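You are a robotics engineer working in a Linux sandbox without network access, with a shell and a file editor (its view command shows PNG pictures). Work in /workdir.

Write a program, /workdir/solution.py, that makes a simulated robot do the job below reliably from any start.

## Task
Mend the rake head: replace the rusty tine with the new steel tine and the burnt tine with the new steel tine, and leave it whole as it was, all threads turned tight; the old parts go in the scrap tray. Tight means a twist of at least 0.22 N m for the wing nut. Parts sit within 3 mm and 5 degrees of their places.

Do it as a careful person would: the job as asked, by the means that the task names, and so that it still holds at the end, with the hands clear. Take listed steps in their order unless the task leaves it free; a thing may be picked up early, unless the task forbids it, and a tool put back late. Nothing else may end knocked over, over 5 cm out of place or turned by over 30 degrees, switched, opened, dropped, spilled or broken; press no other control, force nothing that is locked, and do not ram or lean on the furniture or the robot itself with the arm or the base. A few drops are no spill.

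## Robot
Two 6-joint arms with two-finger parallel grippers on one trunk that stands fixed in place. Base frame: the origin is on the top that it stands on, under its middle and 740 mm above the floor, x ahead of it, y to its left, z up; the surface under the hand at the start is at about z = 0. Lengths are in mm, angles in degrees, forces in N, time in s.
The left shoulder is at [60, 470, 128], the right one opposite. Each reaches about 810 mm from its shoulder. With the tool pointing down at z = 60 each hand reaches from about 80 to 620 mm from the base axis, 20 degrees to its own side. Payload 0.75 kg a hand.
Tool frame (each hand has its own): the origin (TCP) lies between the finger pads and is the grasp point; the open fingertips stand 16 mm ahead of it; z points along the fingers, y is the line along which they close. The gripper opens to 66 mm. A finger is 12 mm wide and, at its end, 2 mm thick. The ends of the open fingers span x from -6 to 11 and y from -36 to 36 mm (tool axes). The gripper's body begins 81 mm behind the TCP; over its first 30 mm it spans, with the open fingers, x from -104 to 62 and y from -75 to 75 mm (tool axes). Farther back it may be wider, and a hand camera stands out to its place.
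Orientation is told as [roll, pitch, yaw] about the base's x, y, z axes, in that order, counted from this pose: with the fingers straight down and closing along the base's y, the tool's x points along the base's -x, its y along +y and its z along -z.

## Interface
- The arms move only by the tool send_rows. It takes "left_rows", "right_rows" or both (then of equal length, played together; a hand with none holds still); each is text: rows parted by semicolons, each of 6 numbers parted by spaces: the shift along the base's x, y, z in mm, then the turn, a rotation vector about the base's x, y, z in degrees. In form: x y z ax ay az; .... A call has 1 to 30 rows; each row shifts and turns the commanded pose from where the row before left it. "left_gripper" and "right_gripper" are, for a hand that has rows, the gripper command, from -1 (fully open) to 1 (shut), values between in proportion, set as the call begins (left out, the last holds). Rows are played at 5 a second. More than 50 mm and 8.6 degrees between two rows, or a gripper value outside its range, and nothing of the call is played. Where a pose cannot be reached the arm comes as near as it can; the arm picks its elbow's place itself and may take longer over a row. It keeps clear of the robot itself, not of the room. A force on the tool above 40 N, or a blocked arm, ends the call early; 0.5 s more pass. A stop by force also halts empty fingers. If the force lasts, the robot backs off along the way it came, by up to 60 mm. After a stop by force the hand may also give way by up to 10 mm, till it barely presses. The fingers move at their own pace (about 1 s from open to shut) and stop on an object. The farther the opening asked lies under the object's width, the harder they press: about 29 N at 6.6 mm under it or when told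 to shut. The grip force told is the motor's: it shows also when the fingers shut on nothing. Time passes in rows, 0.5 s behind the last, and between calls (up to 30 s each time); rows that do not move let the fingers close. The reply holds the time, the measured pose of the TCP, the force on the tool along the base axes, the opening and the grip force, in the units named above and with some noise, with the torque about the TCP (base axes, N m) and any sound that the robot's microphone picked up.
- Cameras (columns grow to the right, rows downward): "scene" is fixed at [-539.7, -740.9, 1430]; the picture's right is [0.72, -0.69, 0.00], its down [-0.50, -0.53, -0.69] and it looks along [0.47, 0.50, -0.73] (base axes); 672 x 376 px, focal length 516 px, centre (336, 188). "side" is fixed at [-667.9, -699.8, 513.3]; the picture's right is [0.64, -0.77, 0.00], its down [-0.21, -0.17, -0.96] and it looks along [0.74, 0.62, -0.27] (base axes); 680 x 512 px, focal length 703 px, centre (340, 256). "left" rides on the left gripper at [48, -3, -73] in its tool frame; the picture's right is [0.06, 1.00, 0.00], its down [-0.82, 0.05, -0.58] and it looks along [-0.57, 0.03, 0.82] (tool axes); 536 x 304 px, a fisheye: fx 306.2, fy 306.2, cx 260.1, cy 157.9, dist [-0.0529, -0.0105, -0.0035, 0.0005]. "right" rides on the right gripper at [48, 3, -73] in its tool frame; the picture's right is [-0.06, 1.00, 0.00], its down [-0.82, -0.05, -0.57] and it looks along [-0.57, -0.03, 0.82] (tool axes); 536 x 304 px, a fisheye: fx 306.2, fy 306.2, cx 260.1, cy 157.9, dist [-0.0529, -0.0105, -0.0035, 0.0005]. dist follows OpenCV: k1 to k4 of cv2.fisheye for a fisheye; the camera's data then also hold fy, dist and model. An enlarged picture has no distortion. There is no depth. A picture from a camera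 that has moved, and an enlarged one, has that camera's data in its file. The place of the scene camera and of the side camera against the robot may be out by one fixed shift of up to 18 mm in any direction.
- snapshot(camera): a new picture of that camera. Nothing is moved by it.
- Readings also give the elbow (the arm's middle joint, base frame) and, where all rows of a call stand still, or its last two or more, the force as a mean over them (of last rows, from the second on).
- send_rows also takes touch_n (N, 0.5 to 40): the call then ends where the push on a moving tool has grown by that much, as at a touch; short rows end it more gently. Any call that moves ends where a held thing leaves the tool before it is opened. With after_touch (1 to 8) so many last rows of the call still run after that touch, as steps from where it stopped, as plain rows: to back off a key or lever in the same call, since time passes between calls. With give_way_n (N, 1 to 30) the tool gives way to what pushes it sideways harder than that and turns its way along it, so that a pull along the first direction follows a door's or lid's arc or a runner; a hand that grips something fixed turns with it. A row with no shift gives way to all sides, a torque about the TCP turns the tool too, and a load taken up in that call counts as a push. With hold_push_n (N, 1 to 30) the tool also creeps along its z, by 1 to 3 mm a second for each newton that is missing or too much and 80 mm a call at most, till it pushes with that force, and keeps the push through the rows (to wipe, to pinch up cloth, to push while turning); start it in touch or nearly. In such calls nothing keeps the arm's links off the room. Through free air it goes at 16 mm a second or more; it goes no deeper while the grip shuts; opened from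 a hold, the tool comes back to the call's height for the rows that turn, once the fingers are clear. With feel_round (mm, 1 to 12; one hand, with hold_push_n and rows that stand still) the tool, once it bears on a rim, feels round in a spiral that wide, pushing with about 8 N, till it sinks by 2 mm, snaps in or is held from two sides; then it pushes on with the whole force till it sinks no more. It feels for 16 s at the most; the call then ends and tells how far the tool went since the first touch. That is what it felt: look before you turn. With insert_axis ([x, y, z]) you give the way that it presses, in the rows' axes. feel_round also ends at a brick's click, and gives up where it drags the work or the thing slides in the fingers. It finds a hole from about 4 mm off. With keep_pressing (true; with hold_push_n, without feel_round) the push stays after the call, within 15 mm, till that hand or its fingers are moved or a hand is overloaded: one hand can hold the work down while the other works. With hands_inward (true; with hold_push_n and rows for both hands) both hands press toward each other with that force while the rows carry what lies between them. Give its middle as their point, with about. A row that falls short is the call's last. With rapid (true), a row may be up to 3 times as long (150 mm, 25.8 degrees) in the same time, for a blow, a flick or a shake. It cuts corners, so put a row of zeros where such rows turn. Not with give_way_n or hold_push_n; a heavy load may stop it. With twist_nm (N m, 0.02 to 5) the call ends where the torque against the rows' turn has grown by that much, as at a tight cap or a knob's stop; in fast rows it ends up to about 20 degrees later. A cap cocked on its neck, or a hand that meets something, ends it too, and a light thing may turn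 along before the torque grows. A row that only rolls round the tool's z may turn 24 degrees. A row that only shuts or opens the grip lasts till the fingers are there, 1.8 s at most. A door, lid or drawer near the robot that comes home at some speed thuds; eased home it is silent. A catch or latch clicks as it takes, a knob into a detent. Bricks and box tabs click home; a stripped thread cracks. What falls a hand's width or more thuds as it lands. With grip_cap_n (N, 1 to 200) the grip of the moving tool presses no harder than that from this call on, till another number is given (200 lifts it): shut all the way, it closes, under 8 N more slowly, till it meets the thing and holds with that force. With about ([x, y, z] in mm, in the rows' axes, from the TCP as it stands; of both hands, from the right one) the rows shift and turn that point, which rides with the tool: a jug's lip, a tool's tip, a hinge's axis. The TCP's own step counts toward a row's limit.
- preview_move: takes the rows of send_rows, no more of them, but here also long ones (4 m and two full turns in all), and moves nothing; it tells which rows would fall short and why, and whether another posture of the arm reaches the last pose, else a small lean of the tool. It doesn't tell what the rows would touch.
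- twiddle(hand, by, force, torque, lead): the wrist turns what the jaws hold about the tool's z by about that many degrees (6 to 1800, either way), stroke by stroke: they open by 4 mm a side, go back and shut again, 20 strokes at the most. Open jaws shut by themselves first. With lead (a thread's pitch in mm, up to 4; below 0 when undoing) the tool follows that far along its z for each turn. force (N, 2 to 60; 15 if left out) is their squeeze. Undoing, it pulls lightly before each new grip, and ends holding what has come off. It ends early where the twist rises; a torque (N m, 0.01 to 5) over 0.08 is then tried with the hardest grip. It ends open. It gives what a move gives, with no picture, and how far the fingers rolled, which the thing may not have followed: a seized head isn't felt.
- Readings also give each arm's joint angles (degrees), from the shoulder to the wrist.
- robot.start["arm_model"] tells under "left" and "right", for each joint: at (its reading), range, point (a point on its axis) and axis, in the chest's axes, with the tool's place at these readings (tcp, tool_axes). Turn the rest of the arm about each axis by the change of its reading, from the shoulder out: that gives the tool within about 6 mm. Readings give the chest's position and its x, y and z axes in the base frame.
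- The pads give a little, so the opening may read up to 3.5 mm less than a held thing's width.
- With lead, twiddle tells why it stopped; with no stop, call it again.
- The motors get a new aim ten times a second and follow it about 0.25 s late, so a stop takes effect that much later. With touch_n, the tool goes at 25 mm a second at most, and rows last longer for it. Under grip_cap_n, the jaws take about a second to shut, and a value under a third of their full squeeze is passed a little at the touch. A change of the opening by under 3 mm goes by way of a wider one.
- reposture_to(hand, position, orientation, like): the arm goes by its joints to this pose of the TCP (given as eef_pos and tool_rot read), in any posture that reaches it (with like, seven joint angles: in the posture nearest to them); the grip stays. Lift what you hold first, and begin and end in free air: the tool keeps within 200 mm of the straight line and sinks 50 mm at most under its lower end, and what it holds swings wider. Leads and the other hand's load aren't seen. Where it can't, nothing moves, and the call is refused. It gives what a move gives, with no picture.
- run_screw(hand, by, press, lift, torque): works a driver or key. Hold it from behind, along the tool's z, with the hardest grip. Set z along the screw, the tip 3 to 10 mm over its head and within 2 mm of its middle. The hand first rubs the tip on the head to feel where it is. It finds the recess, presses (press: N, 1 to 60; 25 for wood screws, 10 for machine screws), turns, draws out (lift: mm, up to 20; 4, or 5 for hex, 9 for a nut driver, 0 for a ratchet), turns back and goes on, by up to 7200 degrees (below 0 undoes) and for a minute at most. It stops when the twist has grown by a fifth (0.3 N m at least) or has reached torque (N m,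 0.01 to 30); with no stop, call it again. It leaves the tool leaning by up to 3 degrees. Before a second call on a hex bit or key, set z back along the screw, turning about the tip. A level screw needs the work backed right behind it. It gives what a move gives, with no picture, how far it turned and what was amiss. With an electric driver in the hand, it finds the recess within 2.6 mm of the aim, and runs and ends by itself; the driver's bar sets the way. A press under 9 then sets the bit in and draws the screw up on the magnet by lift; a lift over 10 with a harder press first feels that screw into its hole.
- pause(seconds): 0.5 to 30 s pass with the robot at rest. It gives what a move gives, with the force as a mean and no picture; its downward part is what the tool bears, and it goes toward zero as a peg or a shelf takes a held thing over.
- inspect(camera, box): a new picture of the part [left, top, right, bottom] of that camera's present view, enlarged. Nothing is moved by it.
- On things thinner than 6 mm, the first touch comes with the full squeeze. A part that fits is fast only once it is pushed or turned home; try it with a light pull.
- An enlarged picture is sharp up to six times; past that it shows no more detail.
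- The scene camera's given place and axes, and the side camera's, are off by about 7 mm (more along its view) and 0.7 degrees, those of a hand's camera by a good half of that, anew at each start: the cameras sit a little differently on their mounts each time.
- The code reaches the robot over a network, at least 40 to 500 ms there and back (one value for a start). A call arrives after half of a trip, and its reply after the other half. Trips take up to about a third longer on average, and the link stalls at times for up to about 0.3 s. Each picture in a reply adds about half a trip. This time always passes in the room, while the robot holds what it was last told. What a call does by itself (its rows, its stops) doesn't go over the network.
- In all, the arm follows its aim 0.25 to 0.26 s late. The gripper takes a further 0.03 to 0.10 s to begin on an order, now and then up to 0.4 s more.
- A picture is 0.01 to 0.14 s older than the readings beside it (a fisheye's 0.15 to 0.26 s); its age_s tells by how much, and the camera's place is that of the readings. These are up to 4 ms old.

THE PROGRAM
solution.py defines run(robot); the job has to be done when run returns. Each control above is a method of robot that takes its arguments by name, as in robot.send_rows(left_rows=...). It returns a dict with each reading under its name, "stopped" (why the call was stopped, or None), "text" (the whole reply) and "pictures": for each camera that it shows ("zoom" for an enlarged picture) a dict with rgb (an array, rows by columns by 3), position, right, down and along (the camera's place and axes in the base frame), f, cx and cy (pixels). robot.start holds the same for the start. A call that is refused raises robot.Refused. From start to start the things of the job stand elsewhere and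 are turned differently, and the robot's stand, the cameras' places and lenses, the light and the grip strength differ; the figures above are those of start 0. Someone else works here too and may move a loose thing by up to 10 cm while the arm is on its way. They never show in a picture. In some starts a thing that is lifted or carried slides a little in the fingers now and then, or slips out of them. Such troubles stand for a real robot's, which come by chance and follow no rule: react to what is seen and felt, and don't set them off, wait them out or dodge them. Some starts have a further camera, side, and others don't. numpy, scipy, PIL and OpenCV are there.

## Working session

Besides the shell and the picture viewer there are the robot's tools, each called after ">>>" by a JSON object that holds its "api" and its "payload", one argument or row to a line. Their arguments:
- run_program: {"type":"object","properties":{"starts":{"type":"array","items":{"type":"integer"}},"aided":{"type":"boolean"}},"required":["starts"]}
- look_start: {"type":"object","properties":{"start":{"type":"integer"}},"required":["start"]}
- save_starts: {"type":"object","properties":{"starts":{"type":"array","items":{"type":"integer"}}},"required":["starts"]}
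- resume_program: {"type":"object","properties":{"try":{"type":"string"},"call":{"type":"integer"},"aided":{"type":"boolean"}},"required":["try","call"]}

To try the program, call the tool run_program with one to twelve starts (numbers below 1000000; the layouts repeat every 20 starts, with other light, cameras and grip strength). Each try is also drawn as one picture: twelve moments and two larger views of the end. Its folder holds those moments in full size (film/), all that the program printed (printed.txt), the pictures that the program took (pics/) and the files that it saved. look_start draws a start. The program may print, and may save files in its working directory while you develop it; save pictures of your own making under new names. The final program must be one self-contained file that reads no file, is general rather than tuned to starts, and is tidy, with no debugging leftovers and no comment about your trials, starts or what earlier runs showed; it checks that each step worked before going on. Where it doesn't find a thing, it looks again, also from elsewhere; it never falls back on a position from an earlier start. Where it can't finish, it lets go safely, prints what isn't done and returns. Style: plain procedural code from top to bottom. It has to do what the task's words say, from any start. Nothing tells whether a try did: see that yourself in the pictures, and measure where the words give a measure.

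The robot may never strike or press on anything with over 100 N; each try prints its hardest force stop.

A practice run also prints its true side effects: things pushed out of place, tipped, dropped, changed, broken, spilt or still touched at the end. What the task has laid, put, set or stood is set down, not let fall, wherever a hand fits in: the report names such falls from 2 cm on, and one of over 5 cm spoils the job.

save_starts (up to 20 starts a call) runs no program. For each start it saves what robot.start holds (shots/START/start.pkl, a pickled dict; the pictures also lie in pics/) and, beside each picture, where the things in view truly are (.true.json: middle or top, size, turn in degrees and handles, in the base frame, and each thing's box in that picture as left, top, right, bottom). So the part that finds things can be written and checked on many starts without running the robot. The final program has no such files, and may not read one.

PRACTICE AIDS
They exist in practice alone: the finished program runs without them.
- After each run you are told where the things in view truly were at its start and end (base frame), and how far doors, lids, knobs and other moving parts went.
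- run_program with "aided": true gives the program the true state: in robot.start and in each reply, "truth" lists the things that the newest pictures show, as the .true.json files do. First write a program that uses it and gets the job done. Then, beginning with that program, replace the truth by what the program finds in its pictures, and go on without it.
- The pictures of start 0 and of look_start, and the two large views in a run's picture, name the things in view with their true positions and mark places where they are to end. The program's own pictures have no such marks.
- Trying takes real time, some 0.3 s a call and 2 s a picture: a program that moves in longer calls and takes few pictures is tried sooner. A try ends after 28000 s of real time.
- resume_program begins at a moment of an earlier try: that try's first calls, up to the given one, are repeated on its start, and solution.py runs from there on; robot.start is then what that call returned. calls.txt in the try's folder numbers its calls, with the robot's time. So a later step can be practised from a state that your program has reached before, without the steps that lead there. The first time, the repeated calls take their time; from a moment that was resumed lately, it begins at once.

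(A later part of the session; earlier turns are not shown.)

```bash
cd /workdir/dev && ls -la . ../runs && cat base.py v.py lib1.py
```

```text
.:
total 76
drwxr-xr-x 2 agent agent 4096 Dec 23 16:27 .
drwxr-xr-x 7 agent agent 4096 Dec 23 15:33 ..
-rw-r--r-- 1 agent agent 3228 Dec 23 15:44 base.py
-rw-r--r-- 1 agent agent 1722 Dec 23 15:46 cal.py
-rw-r--r-- 1 agent agent 1034 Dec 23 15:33 e1.py
-rw-r--r-- 1 agent agent  930 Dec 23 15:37 e2.py
-rw-r--r-- 1 agent agent 1271 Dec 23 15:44 e3.py
-rw-r--r-- 1 agent agent  973 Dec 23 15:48 e4.py
-rw-r--r-- 1 agent agent  753 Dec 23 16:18 e5.py
-rw-r--r-- 1 agent agent 2804 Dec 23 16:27 fing.py
-rw-r--r-- 1 agent agent 2386 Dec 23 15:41 geo.py
-rw-r--r-- 1 agent agent 1698 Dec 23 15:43 kin.py
-rw-r--r-- 1 agent agent 3090 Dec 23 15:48 lib1.py
-rw-r--r-- 1 agent agent 1014 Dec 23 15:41 pnp.py
-rw-r--r-- 1 agent agent 1079 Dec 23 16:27 reach.py
-rw-r--r-- 1 agent agent 5736 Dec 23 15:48 v.py
-rw-r--r-- 1 agent agent 5979 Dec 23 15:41 vis0.py

../runs:
total 52
drwxr-xr-x 13 agent agent 4096 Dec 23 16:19 .
drwxr-xr-x  7 agent agent 4096 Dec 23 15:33 ..
drwxr-xr-x  4 agent agent 4096 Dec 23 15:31 002_start2
drwxr-xr-x  4 agent agent 4096 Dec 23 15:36 003_start0
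drwxr-xr-x  4 agent agent 4096 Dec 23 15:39 004_start0
drwxr-xr-x  4 agent agent 4096 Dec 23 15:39 004_start1
drwxr-xr-x  4 agent agent 4096 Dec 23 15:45 005_start0
drwxr-xr-x  4 agent agent 4096 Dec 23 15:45 005_start1
drwxr-xr-x  4 agent agent 4096 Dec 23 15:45 005_start5
drwxr-xr-x  4 agent agent 4096 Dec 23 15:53 006_start0
drwxr-xr-x  4 agent agent 4096 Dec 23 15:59 007_start0
drwxr-xr-x  4 agent agent 4096 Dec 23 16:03 008_start0
drwxr-xr-x  4 agent agent 4096 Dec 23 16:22 009_start0
import numpy as np, cv2, pickle, time
from scipy.spatial.transform import Rotation as Rot
DOWN=np.diag([-1.,1.,-1.])
LOG=[]
S={}
def rpy(r,p,y): return Rot.from_euler('xyz',[r,p,y],degrees=True).as_matrix()@DOWN
def rv(R): return Rot.from_matrix(R).as_rotvec(degrees=True)
def rm(v): return Rot.from_rotvec(v,degrees=True).as_matrix()
def call(name,**k):
    t=time.time()
    r=getattr(S['robot'],name)(**k)
    if 'clock' in r: S['r']=r
    e={a:b for a,b in r.items() if a!='pictures'}
    e['pics']={c:{a:b for a,b in p.items() if a!='rgb'} for c,p in r.get('pictures',{}).items()}
    LOG.append(dict(name=name,args=k,r=e,last={a:b for a,b in S['r'].items() if a not in('pictures','arm_model','text')},dt=time.time()-t))
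    return r
def pose(h): return np.array(S['r'][h+'_eef_pos']),rpy(*S['r'][h+'_tool_rot'])
def txt(rows): return ';'.join(' '.join('%.3f'%x for x in r) for r in rows)
def step(h,d,w=(0,0,0),mm=25,deg=8,still=0,grip=None,**k):
    d=np.array(d,float);w=np.array(w,float)
    n=int(max(1,np.ceil(np.linalg.norm(d)/mm),np.ceil(np.linalg.norm(w)/deg)))
    rows=[list(d/n)+list(w/n)]*n+[[0]*6]*still
    if grip is not None: k[h+'_gripper']=grip
    for i in range(0,len(rows),30):
        r=call('send_rows',**{h+'_rows':txt(rows[i:i+30])},**k)
        if r['stopped']: print('STOP',r['stopped']); break
    return r
def goto(h,p,R,n=1,**k):
    for i in range(n):
        p0,R0=pose(h)
        r=step(h,np.array(p)-p0,rv(R@R0.T),**k)
    return r
def show(h,tag=''):
    r=S['r'];print(tag,r['clock'],r[h+'_eef_pos'],r[h+'_tool_rot'],'F',r[h+'_force'],'T',r[h+'_wrist_torque'],'w',r[h+'_gripper_width'],r[h+'_grasp_force'],r['stopped'] or '')
def run(robot):
    S['robot']=robot;S['r']=robot.start
    try: main(robot)
    finally: pickle.dump(LOG,open('log.pkl','wb'))
def yawof(h):
    y=S['r'][h+'_tool_rot'][2];q=S['r'][h+'_joint angles']
    g=(q[0]-q[6]) if h=='right' else (q[6]-q[0])
    return y+360*round((g-y)/360)
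def go(h,p,e,**k):
    p0,_=pose(h);e0=np.array(S['r'][h+'_tool_rot']);e0[2]=yawof(h);e=np.array(e,float)
    d=np.array(p)-p0
    n=int(max(1,np.ceil(np.linalg.norm(d)/35),np.ceil(np.abs(e-e0).sum()/8.3)))
    rows=[list(d/n)+list(rv(rpy(*(e0+(e-e0)*(i+1)/n))@rpy(*(e0+(e-e0)*i/n)).T)) for i in range(n)]+[[0]*6]
    for i in range(0,len(rows),30):
        r=call('send_rows',**{h+'_rows':txt(rows[i:i+30])},**k)
        if r['stopped']: print('STOP',r['stopped']); break
    return r
JN=[0,1,3,4,5,6]
def fk(h,q):
    am=S['robot'].start['arm_model'][h];R=np.eye(3);t=np.zeros(3);A=[];P=[]
    for n,j in enumerate(JN):
        a=np.array(am['axis'][j]);a=a/np.linalg.norm(a);p=np.array(am['point'][j])
        A.append(R@a);P.append(R@p+t+[0,0,128])
        Q=rm(a*(q[n]-am['at'][j]));t=t+R@(p-Q@p);R=R@Q
    u,_,v=np.linalg.svd(np.array(am['tool_axes']).T)
    return R@am['tcp']+t+[0,0,128],R@u@v,np.array(A),np.array(P)
def qnow(h): return np.array(S['r'][h+'_joint angles'])[JN]
def qfine(h):
    q0=qnow(h);q=q0.copy();p,R=pose(h)
    pf,Rf,A,P=fk(h,q);J=np.vstack([np.cross(A,pf-P).T*np.pi/180,A.T]);e=np.r_[p-pf,rv(R@Rf.T)]
    W=np.array([10,10,10,20,20,20.])
    return q+np.linalg.lstsq(np.vstack([J*W[:,None],np.eye(6)*15]),np.r_[e*W,np.zeros(6)],rcond=None)[0]

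from scipy.spatial.transform import Rotation as Rot
from scipy.ndimage import map_coordinates, gaussian_filter1d
def rv(R): return Rot.from_matrix(R).as_rotvec(degrees=True)
def rm(v): return Rot.from_rotvec(v,degrees=True).as_matrix()
def project(c,P):
    q=(np.asarray(P,float)-c['p'])@c['R']
    if 'dist' in c:
        r=np.hypot(q[...,0],q[...,1])+1e-9;t=np.arctan2(r,q[...,2]);k=c['dist'];s=t*t
        g=t*(1+s*(k[0]+s*(k[1]+s*(k[2]+s*k[3]))))/r
        g=np.where(t<1.35,g,1e3)
    else: g=1/np.maximum(q[...,2],1e-3)
    return q[...,:2]*(g*c['f'])[...,None]+[c['cx']-.5,c['cy']-.5]
def rays(c,uv):
    m=(np.asarray(uv,float)-[c['cx']-.5,c['cy']-.5])/c['f']
    if 'dist' in c:
        d=np.linalg.norm(m,axis=-1)+1e-9;t=d.copy();k=c['dist']
        for _ in range(8):
            s=t*t;t=np.minimum(d/(1+s*(k[0]+s*(k[1]+s*(k[2]+s*k[3])))),1.5)
        m=m*(np.tan(t)/d)[...,None]
    v=np.concatenate([m,np.ones(m.shape[:-1]+(1,))],-1)
    return (v/np.linalg.norm(v,axis=-1,keepdims=True))@c['R'].T
def onplane(c,uv,z,ax=2):
    d=rays(c,uv);return c['p']+d*((z-c['p'][ax])/d[...,ax])[...,None]
def sample(img,uv):
    sh=uv.shape[:-1];u=uv.reshape(-1,2).astype(np.float32)
    return np.stack([map_coordinates(img[...,k],[u[:,1],u[:,0]],order=1,mode='nearest') for k in range(3)],-1).reshape(sh+(3,))
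TABLE,GREEN,TAN,BROWN,OTHER=range(5)
CHROMA=np.array([[-.22,.22],[-.38,-.2],[.2,-.42],[.42,-.5],[0,0]])
def chroma(v):
    l=np.log(v+6);return np.stack([l[...,0]-l[...,1],l[...,2]-l[...,1]],-1)
def cast(o,d,B):
    lo=np.array([b[1] for b in B],float);hi=np.array([b[2] for b in B],float)
    inv=1/np.where(np.abs(d)<1e-9,1e-9,d)[:,None,:]
    a=(lo-o)*inv;b=(hi-o)*inv
    t0=np.minimum(a,b).max(-1);t1=np.maximum(a,b).min(-1)
    t=np.where((t1>t0)&(t0>0),t0,np.inf);i=t.argmin(1)
    t=t[np.arange(len(d)),i]
    return t,np.where(np.isfinite(t),np.array([b[0] for b in B])[i],OTHER)
def edge_points(B,fr=None):
    P=[];T=[];I=[]
    for n,(k,lo,hi) in enumerate(B):
        if k in(OTHER,TABLE): continue
        for ax in range(3):
            m=max(2,int((hi[ax]-lo[ax])/(4 if hi[ax]-lo[ax]>120 else 2.5)));s=(np.arange(m)+.5)/m
            for a in(0,1):
                for b in(0,1):
                    f=np.zeros((m,3));f[:,ax]=s;f[:,(ax+1)%3]=a;f[:,(ax+2)%3]=b
                    P.append(f);T.append(np.tile(np.eye(3)[ax],(m,1)));I.append(np.full(m,n))
    return np.concatenate(P),np.concatenate(T),np.concatenate(I)
def place(B,F,I):
    lo=np.array([b[1] for b in B],float);hi=np.array([b[2] for b in B],float)
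    return lo[I]+F*(hi[I]-lo[I])
def match(c,B,reach,E=None):
    F,T,I=E or edge_points(B);P=place(B,F,I)
    img=c['rgb'].astype(np.float32);H,W=img.shape[:2]
    uv=project(c,P);ok=(uv>3).all(1)&(uv<[W-4,H-4]).all(1)
    F,T,I,P,uv=F[ok],T[ok],I[ok],P[ok],uv[ok]
    t=project(c,P+T*.5)-uv;ln=np.linalg.norm(t,axis=1)+1e-9;t/=ln[:,None];n=t[:,::-1]*[1,-1]
    dist=np.linalg.norm(P-c['p'],axis=1)
    ok=(cast(c['p'],(P-c['p'])/dist[:,None],B)[0]>dist-.3)&(ln>.1*c['f']/dist)
    ka,kb,ka2,kb2=[cast(c['p'],rays(c,uv+n*s),B)[1] for s in(-.3,.3,-3,3)]
    ok&=(ka!=kb)&(ka!=OTHER)&(kb!=OTHER)&(ka==ka2)&(kb==kb2)
    F,I,P,uv,n,t,ka,kb=[x[ok] for x in(F,I,P,uv,n,t,ka,kb)]
    s=np.arange(-reach-5,reach+5.01,.5)
    L=sum(sample(img,uv[:,None]+s[None,:,None]*n[:,None]+t[:,None]*j) for j in(-1,0,1))/3
    e=CHROMA[kb]-CHROMA[ka];m=np.linalg.norm(e,axis=1);e/=m[:,None]
    ch=chroma(gaussian_filter1d(L,1.5,axis=1));dd=ch[:,8:]-ch[:,:-8]
    g=(dd*e[:,None]).sum(-1)-.7*np.abs((dd*(e[:,::-1]*[1,-1])[:,None]).sum(-1))
    g=np.minimum(g/m[:,None],1.2)*np.exp(-.25*(s[4:-4]/reach)**2)
    j=g[:,6:-6].argmax(1)+10;r=np.arange(len(j));q=g[r,j-4]
    w=L[r[:,None],j[:,None]+np.arange(-6,7)];a=w[:,:2].mean(1);b=w[:,-2:].mean(1)
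    u=(b/b.sum(1,keepdims=True).clip(1)-a/a.sum(1,keepdims=True).clip(1))
    u=u/(np.linalg.norm(u,axis=1,keepdims=True)+1e-9)
    v=(w*u[:,None]).sum(-1);va=(a*u).sum(1);vb=(b*u).sum(1)
    fr=((v-va[:,None])/(vb-va+1e-6)[:,None]).clip(-.2,1.2)
    off=s[j]+(.5-fr.mean(1))*6.5
    ok=(q>.3)&(a.max(1)>35)&(b.max(1)>35)&(vb-va>4)
    return dict(F=F[ok],I=I[ok],P=P[ok],n=n[ok],uv=(uv+n*off[:,None])[ok],ka=ka[ok],kb=kb[ok],tried=len(ok))
def moved(c,x): return dict(c,p=c['p']+x[:3],R=rm(x[3:])@c['R'])
def fit(c,B,reaches=(30,20,12,7,4,3,3),prior=(10,10,10,4,4,4)):
    c0=c;x=np.zeros(6);E=edge_points(B);Wp=np.diag(1/np.array(prior,float)**2)
    for reach in reaches:
        M=match(c,B,reach,E)
        res=lambda x:((project(moved(c0,x),M['P'])-M['uv'])*M['n']).sum(1)
        for it in range(5):
            r=res(x);J=np.stack([(res(x+np.eye(6)[k]*.01)-r)/.01 for k in range(6)],1)
            sc=max(.5,reach/(2+it*1.5));w=1/(1+(r/sc)**2)**2/(sc*3)**2
            Hs=(J.T*w)@J+Wp;x=x-np.linalg.solve(Hs,(J.T*w)@r+Wp@x)
        c=moved(c0,x)
    M['r']=res(x);M['sd']=np.sqrt(np.diag(np.linalg.inv(Hs)));M['x']=x
    return c,M
def model(g,strip=True):
    a,b,c,d,e,f,gg,h,i,j,bw,z0,z1=g
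    B=[(TABLE,(-400,-900,-10),(330,900,0)),(GREEN,(-15,-205,120),(15,205,134)),(TAN,(-bw,-220,z0),(bw,220,z1)),(BROWN,(-a,-b,0),(a,b,c)),
       (BROWN,(a,-i,0),(h,i,c)),(OTHER,(h-j-8,-i-2,c),(h+2,i+2,90)),(OTHER,(20,-14,80),(152,14,108)),(OTHER,(-13,-190,108),(13,190,119.9))][:7]
    for s in(-1,1):
        y=sorted([s*e,s*f]);ye=sorted([s*221,s*f])
        B+=[(BROWN,(-d,y[0],c),(d,y[1],z0)),(BROWN,(-d,y[0],z0),(-21,y[1],gg)),(BROWN,(21,y[0],z0),(d,y[1],gg)),(BROWN,(-21,ye[0],z0),(21,ye[1],gg))]
    for y in(-160,0,160): B+=[(OTHER,(-9,y-9,134),(9,y+9,148)),(OTHER,(-3,y-21,134),(3,y+21,156)),(OTHER,(-4,y-4,108),(4,y+4,120))]
    for y in range(-180,181,40): B+=[(OTHER,(-6.5,y-6.5,108),(6.5,y+6.5,120)),(OTHER,(-4,y-4,23),(4,y+4,80))]
    return B
G=np.array([45,250,12,34.6,197.4,235.3,99.6,154,25,20,20,80,108.])
BAND=np.array([.3,.8,.3,.15,.22,.15])
U={'left':np.zeros(6),'right':np.zeros(6)}
ERR={h:dict(dp=np.zeros(3),dR=np.eye(3),mount=np.zeros(3),n=0) for h in U}
ORG=np.array([310.,100,0])
def jac(h,q):
    p,R,A,P=fk(h,q);return np.vstack([np.cross(A,p-P).T*np.pi/180,A.T])
def ik(h,p,R,q):
    for i in range(30):
        p0,R0,_,_=fk(h,q);d=np.linalg.solve(jac(h,q),np.r_[p-p0,rv(R@R0.T)]);q=q+d*min(1,15/(np.abs(d).max()+1e-9))
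        if np.abs(d).max()<1e-3: break
    return q
def play(h,qs,**k):
    "qs: commanded joint path starting at the present command"
    q0=qfine(h);F=[fk(h,q)[:2] for q in qs]
    rows=[list(b[0]-a[0])+list(rv(b[1]@a[1].T)) for a,b in zip(F,F[1:])]
    for i in range(0,len(rows),30):
        r=call('send_rows',**{h+'_rows':txt(rows[i:i+30])},**k)
        if r['stopped']: print('STOP',r['stopped']);break
    U[h]=np.clip(U[h]+(qs[-1]-qs[0])-(qfine(h)-q0),-BAND,BAND)
    return r
def true(h):
    p,R=pose(h);return p+ERR[h]['dp']-ORG,ERR[h]['dR']@R
def move(h,p,e,mm=30,still=1,**k):
    p0,R0=true(h);e0=Rot.from_matrix(R0@DOWN).as_euler('xyz',degrees=True);e0[2]+=360*round((yawof(h)-e0[2])/360);e=np.array(e,float);p=np.array(p,float)
    n=int(max(1,np.ceil(np.linalg.norm(p-p0)/mm),np.ceil(np.abs(e-e0).sum()/7.5)))
    q=qfine(h);u=U[h].copy();qs=[q+u]
    for i in range(1,n+1):
        f=i/n;q2=ik(h,p0+(p-p0)*f-ERR[h]['dp']+ORG,ERR[h]['dR'].T@rpy(*(e0+(e-e0)*f)),q)
        u=np.where(np.abs(q2-q)>.05,np.sign(q2-q)*BAND*.8,u);q=q2;qs.append(q+u)
    return play(h,qs+[qs[-1]]*still,**k)
def settle(h,p,e,tol=.4,n=7):
    p=np.array(p,float)
    for i in range(n):
        p0,R0=true(h);d=p-p0;w=rv(rpy(*e)@R0.T)
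        print('   settle',d.round(1),w.round(1))
        if np.hypot(*d[:2])<tol and abs(d[2])<1 and np.hypot(*w[:2])<1.2 and abs(w[2])<1: return True
        if np.hypot(*d[:2])>4 or np.hypot(*w[:2])>1.2: move(h,p,e);continue
        q=qfine(h);J=jac(h,q);act=[3,4,5]+([1] if abs(d[2])>.8 else [])
        rows=[0,1,5]+([2] if abs(d[2])>.8 else [])
        dq=np.zeros(6);dq[act]=np.linalg.solve(J[np.ix_(rows,act)],np.r_[d,w][rows])
        u=np.where(np.abs(dq)>.03,np.sign(dq)*BAND*.7,U[h]*.5)
        u=np.where((np.abs(dq)>.03)&(U[h]*np.sign(dq)>np.abs(u)),U[h],u)
        play(h,[q+U[h],q+dq+u,q+dq+u])
def camera(h,pic):
    R=np.array([pic['right'],pic['down'],pic['along']]).T;u,_,v=np.linalg.svd(R);p,Rt=pose(h);E=ERR[h]
    return dict(pic,R=E['dR']@u@v,p=p+E['dp']-ORG+E['dR']@(pic['position']-p+Rt@E['mount']))
def look(h,B):
    c=camera(h,call('snapshot',camera=h)['pictures'][h]);E=ERR[h]
    c2,M=fit(c,B,*(((30,20,12,7,4,3),(10,10,10,4,4,4)) if E['n']==0 else((10,6,4,3),(3,3,3,.7,.7,.7))))
    p,R=true(h);Q=c2['R']@c['R'].T;p2=c2['p']+Q@(p-c['p']);E['dp']=E['dp']+p2-p;E['dR']=Q@E['dR'];E['n']+=1
    print('look',(p2-p).round(2),rv(Q).round(2),len(M['r']),np.median(np.abs(M['r'])).round(2),'true',p2.round(1))
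    return c2
def grip(h,w,**k):
    return call('send_rows',**{h+'_rows':'0 0 0 0 0 0',h+'_gripper':float(np.clip(1-w/33,-1,1))},**k)
```

```bash
cd /workdir/dev && cat geo.py kin.py cal.py fing.py reach.py
```

```text
from vis0 import *
import glob,pickle
from scipy.optimize import least_squares
names='a b c d e f g h i j bw bz0 bz1'.split()
g0=np.array([45,250,10,30,200,232,100,140,25,20,20,80,108.])
def model(g,strip=True):
    a,b,c,d,e,f,gg,h,i,j,bw,z0,z1=g
    B=[(TABLE,(-400,-900,-10),(330,900,0)),(GREEN,(-15,-205,120),(15,205,134)),(TAN,(-bw,-220,z0),(bw,220,z1)),(BROWN,(-a,-b,0),(a,b,c)),
       (BROWN,(a,-i,0),(h,i,c)),(OTHER,(h-j-8,-i-2,c),(h+2,i+2,90)),(OTHER,(20,-14,80),(152,14,108)),(OTHER,(-13,-190,108),(13,190,119.9))][:7]
    for s in(-1,1):
        y=sorted([s*e,s*f]);ye=sorted([s*221,s*f])
        B+=[(BROWN,(-d,y[0],c),(d,y[1],z0)),(BROWN,(-d,y[0],z0),(-21,y[1],gg)),(BROWN,(21,y[0],z0),(d,y[1],gg)),(BROWN,(-21,ye[0],z0),(21,ye[1],gg))]
    for y in(-160,0,160): B+=[(OTHER,(-9,y-9,134),(9,y+9,148)),(OTHER,(-3,y-21,134),(3,y+21,156)),(OTHER,(-4,y-4,108),(4,y+4,120))]
    for y in range(-180,181,40): B+=[(OTHER,(-6.5,y-6.5,108),(6.5,y+6.5,120)),(OTHER,(-4,y-4,23),(4,y+4,80))]
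    return B
if __name__=='__main__':
    fs=[f for f in sorted(glob.glob('../runs/004*/pics/*.png')) if ('left' in f or 'right' in f)]
    C=[]
    for f in fs:
        c=load(f);c['p']-=[310,100,0];c['name']=f[8:18]+f[-14:-4];c['p0']=c['p'].copy();c['R0']=c['R'].copy()
        if abs(c['p'][1])<300 or 'right' in f: C.append(c)
    g=g0.copy()
    for rnd in range(4):
        B=model(g);Ms=[]
        for k,c in enumerate(C):
            C[k],M=fit(c,B,(30,20,12,7,5) if rnd==0 else (8,5,4) if rnd<3 else(4,3));Ms.append(M)
        def res(x):
            B=model(x[:len(g)]);out=[(x[:len(g)]-g)/10]
            for k,(c,M) in enumerate(zip(C,Ms)):
                xx=x[len(g)+6*k:len(g)+6*k+6]
                out+=[((project(moved(c,xx),place(B,M['F'],M['I']))-M['uv'])*M['n']).sum(1),xx*.02]
            return np.concatenate(out)
        s=least_squares(res,np.r_[g,np.zeros(6*len(C))],loss='cauchy',f_scale=1 if rnd<2 else .4,max_nfev=25)
        g=s.x[:len(g)];C=[moved(c,s.x[len(g)+6*k:len(g)+6*k+6]) for k,c in enumerate(C)]
        print(dict(zip(names,g.round(1).tolist())))
    B=model(g);ims=[]
    for c in C:
        c,M=fit(c,B,(3,));print(c['name'],(c['p']-c['p0']).round(1),rv(c['R']@c['R0'].T).round(2),len(M['r']),M['tried'],np.median(np.abs(M['r'])).round(2),M['sd'].round(2))
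        ims.append(overlay(c,B,M,2))
    grid([ims[i] for i in(2,4,6,7)],2,'../pics/m.png')
from vis0 import *
from geo import model
import glob,pickle
DOWN=np.diag([-1.,1.,-1.])
def rpy(r,p,y): return Rot.from_euler('xyz',[r,p,y],degrees=True).as_matrix()@DOWN
G=np.array([45,250,12,34.6,197.4,235.3,99.6,154,25,20,20,80,108.])
def fk(am,q):
    R=np.eye(3);t=np.zeros(3);A=[];P=[]
    for j in (0,1,3,4,5,6):
        a=np.array(am['axis'][j]);a=a/np.linalg.norm(a);p=np.array(am['point'][j])
        A.append(R@a);P.append(R@p+t+[0,0,128])
        Q=rm(a*(q[j]-am['at'][j]));t=t+R@(p-Q@p);R=R@Q
    return R@am['tcp']+t+[0,0,128],R@np.array(am['tool_axes']).T,np.array(A),np.array(P)
def jac(am,q,at=None):
    p,R,A,P=fk(am,q);at=p if at is None else at
    return np.vstack([np.cross(A,at-P).T*np.pi/180,A.T])
if __name__=='__main__':
    am=pickle.load(open('../shots/0/start.pkl','rb'))['arm_model']
    L=pickle.load(open('../runs/003_start0/log.pkl','rb'))
    L2=pickle.load(open('../runs/004_start0/log.pkl','rb'))
    for e in L2[:16:3]:
        r=e['last'];p,R,_,_=fk(am['right'],r['right_joint angles']);print((p-r['right_eef_pos']).round(1),rv(R@rpy(*r['right_tool_rot']).T).round(2))
    cmd=np.array([310.,-60,215]);p0=np.array(pickle.load(open('../shots/0/start.pkl','rb'))['right_eef_pos'])
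    for e in L[2:50]:
        r=e['last'];cmd+=np.array(e['args']['right_rows'].split()[:3],float)
        J=jac(am['right'],r['right_joint angles'])
        err=np.r_[cmd-r['right_eef_pos'],rv(rpy(0,0,0)@rpy(*r['right_tool_rot']).T)]
        dq=np.linalg.solve(J,err)
        tau=J.T@np.r_[np.array(r['right_force'])*.001*180/np.pi,r['right_wrist_torque']]
        print((cmd-[310,-60,215]).round(0),(np.array(r['right_eef_pos'])-[310,-60,215]).round(1),dq.round(2),tau.round(2))
from kin import *
from scipy.optimize import least_squares
np.set_printoptions(suppress=True,linewidth=200,precision=2,floatmode='fixed',sign=' ')
def pics(d):
    L=pickle.load(open(d+'/log.pkl','rb'));fs=[f for f in sorted(glob.glob(d+'/pics/*.png')) if '000_' not in f]
    E=[e for e in L if e['r']['pics']];assert len(E)==len(fs),(len(E),len(fs))
    return [(f,e['args'].get('camera'),e['last']) for f,e in zip(fs,E)]
if __name__=='__main__':
  B=model(G)
  for st,ds in((0,['003','004']),(1,['004'])):
    am=pickle.load(open(f'../shots/{st}/start.pkl','rb'))['arm_model']
    for h in('right','left'):
        D=[]
        for d in ds:
            for f,cam,r in pics(f'../runs/{d}_start{st}'):
                if cam!=h or 'zoom' in f or r[h+'_gripper_width']<60 or r[h+'_eef_pos'][1]>400: continue
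                c=load(f);c['p']-=[310,100,0];c2,M=fit(c,B,(30,20,12,7,4,3,3))
                if np.median(np.abs(M['r']))>.4: continue
                D.append((c,c2,M,r,f))
        def pred(x,c,r):
            q=r[h+'_joint angles'];p,R,A,P=fk(am[h],q);cp=c['p']+[310,100,0]
            J=jac(am[h],q,cp);dq=x[:6].copy()
            lev=np.cross(A,p-R[:,2]*100-P)[:,2]/500
            dq[1]+=x[12]*lev[1];dq[2]+=x[13]*lev[2];dq[4]+=x[14]*lev[4]
            d=J@dq;d[:3]+=R@x[6:9];d[3:]+=R@x[9:12];return d
        def res(x):
            o=[x/np.array([1,1,1,2,2,4,3,3,3,.3,.3,.3,.5,.5,.5])]
            for c,c2,M,r,f in D: o.append((pred(x,c,r)-M['x'])/np.hypot(M['sd']*.5,[.3,.3,.3,.05,.05,.05]))
            return np.concatenate(o)
        x=least_squares(res,np.zeros(15)).x;print(st,h,x)
        for c,c2,M,r,f in D: print(f[8:11],f[-13:-10],np.array(r[h+'_tool_rot']).round(),M['x'],M['x']-pred(x,c,r))
from kin import *
from cal import pics
from scipy.optimize import least_squares
np.set_printoptions(suppress=True,linewidth=200,precision=2)
def toolcam(c,r,h):
    p=np.array(r[h+'_eef_pos']);R=rpy(*r[h+'_tool_rot']);return dict(c,p=R.T@(c['p']-p),R=R.T@c['R'])
def segs(g,w):
    xa,za,xb,zb,xc,xd,yd,t,gap,yc=g;S=[]
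    for s in(-1,1):
        y=w/2+gap;A=[xa,s*y,za];B=[xb,s*y,zb];C=[xc,s*(y+yc),-14];A2=[xa,s*(y+t),za];D=[xd,s*(y+yd),-4]
        S+=[(A,B,s),(B,C,s),(D,A2,s)]
    return S
def pts(g,w):
    f=np.linspace(.12,.88,14)[:,None];S=segs(g,w)
    return np.concatenate([np.array(a)*(1-f)+np.array(b)*f for a,b,s in S]),np.concatenate([np.tile(np.subtract(b,a)/np.linalg.norm(np.subtract(b,a)),(14,1)) for a,b,s in S]),np.repeat([s for a,b,s in S],14)
def fm(c,g,w,reach):
    P,T,sg=pts(g,w);uv=project(c,P);t=project(c,P+T*.1)-uv;t/=np.linalg.norm(t,axis=1)[:,None];n=t[:,::-1]*[1,-1]*-sg[:,None]
    s=np.arange(-reach-3,reach+3.01,.25);img=c['rgb'].astype(np.float32)
    L=sum(sample(img,uv[:,None]+s[None,:,None]*n[:,None]+t[:,None]*j) for j in(-1,0,1)).max(-1)/3
    L=gaussian_filter1d(L,2,axis=1);d=L[:,16:]-L[:,:-16];j=(d/(L[:,:-16]+30))[:,4:-4].argmax(1)+12;r=np.arange(len(j))
    W=L[r[:,None],j[:,None]+np.arange(-12,13)];a=W[:,:3].mean(1);b=W[:,-3:].mean(1)
    off=s[j]+(.5-((W-a[:,None])/(b-a+1e-6)[:,None]).clip(0,1).mean(1))*6.25
    ok=(b-a>20)&(uv>4).all(1)&(uv<np.array(img.shape[1::-1])-4).all(1)
    return ok,n,uv+n*off[:,None]
D=[]
for f,cam,r in pics('../runs/006_start0')[:4]: D.append((0,toolcam(load(f),r,'right'),r['right_gripper_width']))
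for i in range(20):
    s=pickle.load(open(f'../shots/{i}/start.pkl','rb'))
    for k,h in enumerate(('right','left')): D.append((2*i+k,toolcam(load(f'../shots/{i}/pics/000_{h}.png'),s,h),s[h+'_gripper_width']))
g=np.array([5,16,-5,16,-8,10,9,1.2,0,0.]);g0=g.copy();X=np.zeros((40,6));X[0,:3]=[3,.9,-2.5]
for reach in(18,10,5,3):
    Ms=[fm(moved(c,X[k]),g,w,reach*c['f']/306) for k,c,w in D]
    def one(g,x,c,w,M): return (((project(moved(c,x),pts(g,w)[0])-M[2])*M[1]).sum(1))[M[0]]
    for k in range(40):
        X[k]=least_squares(lambda x:np.concatenate([one(g,x,c,w,M) for (kk,c,w),M in zip(D,Ms) if kk==k]+[x/[5,5,5,.3,.3,.3]*.5]),X[k],loss='cauchy',f_scale=max(.5,reach/6)).x
    sel=[(d,M) for d,M in zip(D,Ms)][:24]
    def res(v):
        g=v[:10];XX=v[10:].reshape(-1,6)
        return np.concatenate([one(g,XX[k],c,w,M) for (k,c,w),M in sel]+[(XX/[5,5,5,.3,.3,.3]*.5).ravel(),(g-g0)*[.05,5,.05,.05,.05,.05,.05,.05,.05,.05],[(g[0]+g[2])*5]])
    v=least_squares(res,np.r_[g,X[:20].ravel()],loss='cauchy',f_scale=.5,max_nfev=12).x;g=v[:10];X[:20]=v[10:].reshape(-1,6)
    print(g,X.mean(0),X.std(0),X[0])
print([round(float(np.median(np.abs(one(g,X[k],c,w,M)))),2) for (k,c,w),M in zip(D,Ms)]);print(X[:4])
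from kin import *
am=pickle.load(open('../shots/0/start.pkl','rb'))['arm_model']
def ik(h,p,R):
    q=np.array(am[h]['at'],float);p0,R0,_,_=fk(am[h],q);w=rv(R@R0.T)
    for f in list(np.linspace(0,1,25))+[1]*10:
        p1,R1,_,_=fk(am[h],q);J=jac(am[h],q);e=np.r_[p0+(p-p0)*f-p1,rv(rm(w*f)@R0@R1.T)]
        d=np.linalg.solve(J.T@J+.01*np.eye(6),J.T@e);q[[0,1,3,4,5,6]]+=d
    return q.round(0),round(float(np.linalg.norm(e[:3])),1)
for nm,h,p,R in [('mid nut','left',[310,0,195],rpy(0,0,0)),('mid nut','left',[310,0,152],rpy(0,0,0)),('near nut','left',[260,310,195],rpy(0,0,0)),
  ('block','left',[236,468,220],rpy(0,0,0)),('block','left',[236,468,130],rpy(0,0,0)),('block lean','left',[236,468,130],rpy(0,-18,0)),('block lean','left',[236,468,250],rpy(0,-18,0)),
  ('rusty R','right',[310,130,215],rpy(0,-37,90)),('burnt L','left',[310,-50,215],rpy(0,-18,-90)),('tray','right',[260,-365,25],rpy(0,0,0)),('tray','right',[260,-365,150],rpy(0,0,0)),
  ('table','left',[160,0,18],rpy(0,0,-90)),('table','left',[160,310,20],rpy(0,0,0))]:
    print(nm,p,*ik(h,np.array(p,float),R))
```

View /workdir/start0/pics/000_scene.png

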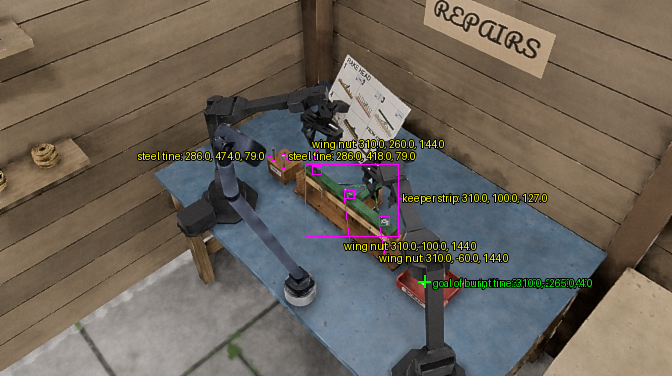

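View /workdir/start0/pics/000_right.png

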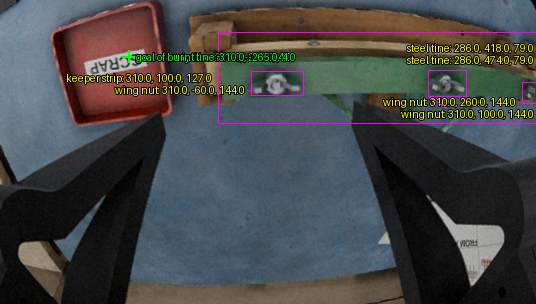

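```bash
cd /workdir && for d in runs/*; do echo $d $(ls $d/pics | grep png | tr '\n' ' ' | cut -c1-600); done; cat dev/e4.py dev/e5.py; cat dev/vis0.py | head -30; cat shots/0/pics/000_scene.true.json | head -80
```

```text
runs/002_start2 000_left.png 000_right.png 000_scene.png 000_side.png 001_zoom.png 002_zoom.png 003_zoom.png 004_zoom.png 005_zoom.png 006_right.png
runs/003_start0 000_left.png 000_right.png 000_scene.png 000_side.png 002_right.png 061_right.png 064_right.png 068_right.png 071_right.png 075_right.png 079_right.png 085_right.png 088_right.png 089_zoom.png 093_right.png 095_right.png 096_zoom.png 099_zoom.png
runs/004_start0 000_left.png 000_right.png 000_scene.png 000_side.png 002_right.png 004_right.png 007_right.png 008_zoom.png 010_right.png 011_zoom.png 015_right.png 016_zoom.png 019_right.png 021_right.png 024_left.png 026_left.png 029_left.png 031_left.png 032_zoom.png
runs/004_start1 000_left.png 000_right.png 000_scene.png 000_side.png 002_right.png 004_right.png 007_right.png 008_zoom.png 010_right.png 011_zoom.png 015_right.png 016_zoom.png 018_right.png 021_right.png 023_left.png 026_left.png 028_left.png 031_left.png 032_zoom.png
runs/005_start0 000_left.png 000_right.png 000_scene.png 000_side.png
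runs/005_start1 000_left.png 000_right.png 000_scene.png 000_side.png
runs/005_start5 000_left.png 000_right.png 000_scene.png 000_side.png
runs/006_start0 000_left.png 000_right.png 000_scene.png 000_side.png 003_zoom.png 006_zoom.png 008_zoom.png 010_zoom.png 014_right.png 016_right.png 026_right.png 037_right.png 038_zoom.png 041_right.png 042_zoom.png 047_right.png 050_right.png 051_zoom.png
runs/007_start0 039_zoom.png 045_zoom.png 052_zoom.png 059_zoom.png 066_zoom.png 072_zoom.png 079_zoom.png 085_zoom.png
runs/008_start0 040_zoom.png 045_zoom.png 052_zoom.png 059_zoom.png 066_zoom.png 073_zoom.png 080_zoom.png
runs/009_start0 086_zoom.png 088_zoom.png 089_zoom.png 091_right.png
def main(robot):
    h='right';B=model(G);ERR[h]['mount']=np.array([3,.9,-2.5])
    move(h,[100,-250,200],[0,0,0])
    for w in(66,44,22,10):
        grip(h,w);show(h);x=w*1.5+30;call('inspect',camera=h,box=[int(260-x),60,int(260+x),190])
    grip(h,56)
    move(h,[0,-160,200],[0,0,0]);look(h,B)
    move(h,[0,-160,180],[0,0,0]);look(h,B)
    settle(h,[0,-160,180],[0,0,0]);look(h,B)
    move(h,[0,-160,155],[0,0,0],mm=6);settle(h,[0,-160,153],[0,0,0]);look(h,B)
    call('inspect',camera=h,box=[180,60,340,220])
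    grip(h,0);show(h,'shut');look(h,B)
    call('inspect',camera=h,box=[180,60,340,220])
    for i in range(3):
        call('send_rows',right_rows=txt([[0,0,0,0,0,5]]*4));show(h,'turn')
    look(h,B)
    r=call('twiddle',hand=h,by=-360,force=20,lead=-1.25);show(h,'tw');print(r['text'][:50],[(k,v) for k,v in r.items() if not k.startswith(('left','right','chest','pic','text','clock'))])
    look(h,B)
    call('inspect',camera='side',box=[380,200,460,300])
def roll(h,ax,deg,wait=0,dz=0,per=23,**k):
    n=int(np.ceil(abs(deg)/per))
    rows=[[0]*6]*wait+[[0,0,dz/n]+list(ax*deg/n)]*n
    return call('send_rows',**{h+'_rows':txt(rows)},**k)
def main(robot):
    h='right'
    ax=rm([-.55,-.15,0])@[0,0,1];show(h)
    for i in range(12,24):
        roll(h,ax,180,wait=2,right_gripper=1);show(h,'turn %d'%i)
        z=pose(h)[0][2]
        step(h,[0,0,10],mm=5);show(h,'pull')
        call('inspect',camera='side',box=[385,225,445,285])
        if pose(h)[0][2]>z+4: break
        step(h,[0,0,-10])
        roll(h,ax,-180,wait=1,dz=.6,right_gripper=-.6)
    step(h,[0,0,20]);show(h);call('inspect',camera='side',box=[385,215,445,275])
    call('inspect',camera=h,box=[180,40,340,200]);call('snapshot',camera=h)
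import numpy as np, cv2, json
from scipy.spatial.transform import Rotation as Rot
from scipy.ndimage import map_coordinates, gaussian_filter1d
def rv(R): return Rot.from_matrix(R).as_rotvec(degrees=True)
def rm(v): return Rot.from_rotvec(v,degrees=True).as_matrix()
def load(f):
    c=json.load(open(f[:-4]+'.json'));c['rgb']=cv2.imread(f)[...,::-1].copy()
    R=np.array([c['right'],c['down'],c['along']]).T;u,_,v=np.linalg.svd(R)
    c['R']=u@v;c['p']=np.array(c['position'],float);return c
def project(c,P):
    q=(np.asarray(P,float)-c['p'])@c['R']
    if 'dist' in c:
        r=np.hypot(q[...,0],q[...,1])+1e-9;t=np.arctan2(r,q[...,2]);k=c['dist'];s=t*t
        g=t*(1+s*(k[0]+s*(k[1]+s*(k[2]+s*k[3]))))/r
        g=np.where(t<1.35,g,1e3)
    else: g=1/np.maximum(q[...,2],1e-3)
    return q[...,:2]*(g*c['f'])[...,None]+[c['cx']-.5,c['cy']-.5]
def rays(c,uv):
    m=(np.asarray(uv,float)-[c['cx']-.5,c['cy']-.5])/c['f']
    if 'dist' in c:
        d=np.linalg.norm(m,axis=-1)+1e-9;t=d.copy();k=c['dist']
        for _ in range(8):
            s=t*t;t=np.minimum(d/(1+s*(k[0]+s*(k[1]+s*(k[2]+s*k[3])))),1.5)
        m=m*(np.tan(t)/d)[...,None]
    v=np.concatenate([m,np.ones(m.shape[:-1]+(1,))],-1)
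    return (v/np.linalg.norm(v,axis=-1,keepdims=True))@c['R'].T
def onplane(c,uv,z,ax=2):
    d=rays(c,uv);return c['p']+d*((z-c['p'][ax])/d[...,ax])[...,None]
def sample(img,uv):
    sh=uv.shape[:-1];u=uv.reshape(-1,2).astype(np.float32)
{"time_s": 0.0, "things": [{"name": "steel tine", "centre": [310.0, 280.0, 72.0], "size": [13.0, 13.0, 97.0], "yaw": -90.0, "tilt": 0, "foot_top_z": [23.0, 120.0]}, {"name": "steel tine", "centre": [310.0, 240.0, 72.0], "size": [13.0, 13.0, 97.0], "yaw": -90.0, "tilt": 0, "foot_top_z": [23.0, 120.0]}, {"name": "steel tine", "centre": [310.0, 200.0, 72.0], "size": [13.0, 13.0, 97.0], "yaw": -90.0, "tilt": 0, "foot_top_z": [23.0, 120.0]}, {"name": "steel tine", "centre": [310.0, 160.0, 72.0], "size": [13.0, 13.0, 97.0], "yaw": -90.0, "tilt": 0, "foot_top_z": [23.0, 120.0]}, {"name": "steel tine", "centre": [310.0, 120.0, 72.0], "size": [13.0, 13.0, 97.0], "yaw": -90.0, "tilt": 0, "foot_top_z": [23.0, 120.0]}, {"name": "steel tine", "centre": [286.0, 474.0, 79.0], "size": [13.0, 13.0, 97.0], "yaw": -90.0, "tilt": 1, "foot_top_z": [30.0, 127.0], "box": [271, 147, 275, 160]}, {"name": "steel tine", "centre": [310.0, 40.0, 72.0], "size": [13.0, 13.0, 97.0], "yaw": -90.0, "tilt": 0, "foot_top_z": [23.0, 120.0]}, {"name": "steel tine", "centre": [286.0, 418.0, 79.0], "size": [13.0, 13.0, 97.0], "yaw": -90.0, "tilt": 1, "foot_top_z": [30.0, 127.0], "box": [281, 154, 285, 168]}, {"name": "steel tine", "centre": [310.0, -40.0, 72.0], "size": [13.0, 13.0, 97.0], "yaw": -90.0, "tilt": 0, "foot_top_z": [23.0, 120.0]}, {"name": "steel tine", "centre": [310.0, -80.0, 72.0], "size": [13.0, 13.0, 97.0], "yaw": -90.0, "tilt": 0, "foot_top_z": [23.0, 120.0]}, {"name": "keeper strip", "centre": [310.0, 100.0, 127.0], "size": [410.0, 30.0, 14.0], "yaw": -90.0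, "tilt": 0, "foot_top_z": [120.0, 134.0], "box": [305, 164, 398, 236]}, {"name": "wing nut", "centre": [310.0, 260.0, 144.0], "size": [40.0, 17.0, 21.0], "yaw": -90.0, "tilt": 0, "foot_top_z": [134.0, 155.0], "box": [312, 166, 321, 174]}, {"name": "wing nut", "centre": [310.0, 100.0, 144.0], "size": [40.0, 17.0, 21.0], "yaw": -90.0, "tilt": 0, "foot_top_z": [134.0, 155.0], "box": [344, 190, 354, 198]}, {"name": "wing nut", "centre": [310.0, -60.0, 144.0], "size": [40.0, 17.0, 21.0], "yaw": -90.0, "tilt": 0, "foot_top_z": [134.0, 155.0], "box": [379, 216, 389, 225]}, {"name": "rusty tine", "centre": [310.0, 80.0, 72.0], "size": [13.0, 13.0, 97.0], "yaw": -90.0, "tilt": 0, "foot_top_z": [23.0, 120.0]}, {"name": "burnt tine", "centre": [310.0, 0.0, 72.0], "size": [13.0, 13.0, 97.0], "yaw": -90.0, "tilt": 0, "foot_top_z": [23.0, 120.0]}]}
```

```bash
cd /workdir && mkdir -p pics && cat mont.py && python3 mont.py pics/a.png 3 1 runs/002_start2/pics/00[1-5]_zoom.png runs/002_start2/pics/006_right.png; python3 mont.py pics/b.png 3 1 runs/004_start0/pics/0{02,04,07,10,15,19,21}_right.png runs/004_start0/pics/0{24,26,29,31}_left.png; python3 mont.py pics/c.png 3 1 runs/004_start0/pics/0{08,11,16,32}_zoom.png runs/009_start0/pics/08[89]_zoom.png
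```

```text
import sys
from PIL import Image, ImageDraw
# mont.py out cols scale files...
out,cols,sc=sys.argv[1],int(sys.argv[2]),float(sys.argv[3]); fs=sys.argv[4:]
ims=[Image.open(f).convert('RGB') for f in fs]
ims=[i.resize((int(i.width*sc),int(i.height*sc)),Image.LANCZOS) for i in ims]
w=max(i.width for i in ims);h=max(i.height for i in ims)
W=Image.new('RGB',(cols*w,((len(ims)+cols-1)//cols)*h))
for k,i in enumerate(ims):
    ImageDraw.Draw(i).text((3,3),fs[k].split('/')[-1][:-4],fill=(255,255,0))
    W.paste(i,((k%cols)*w,(k//cols)*h))
W.save(out)
```

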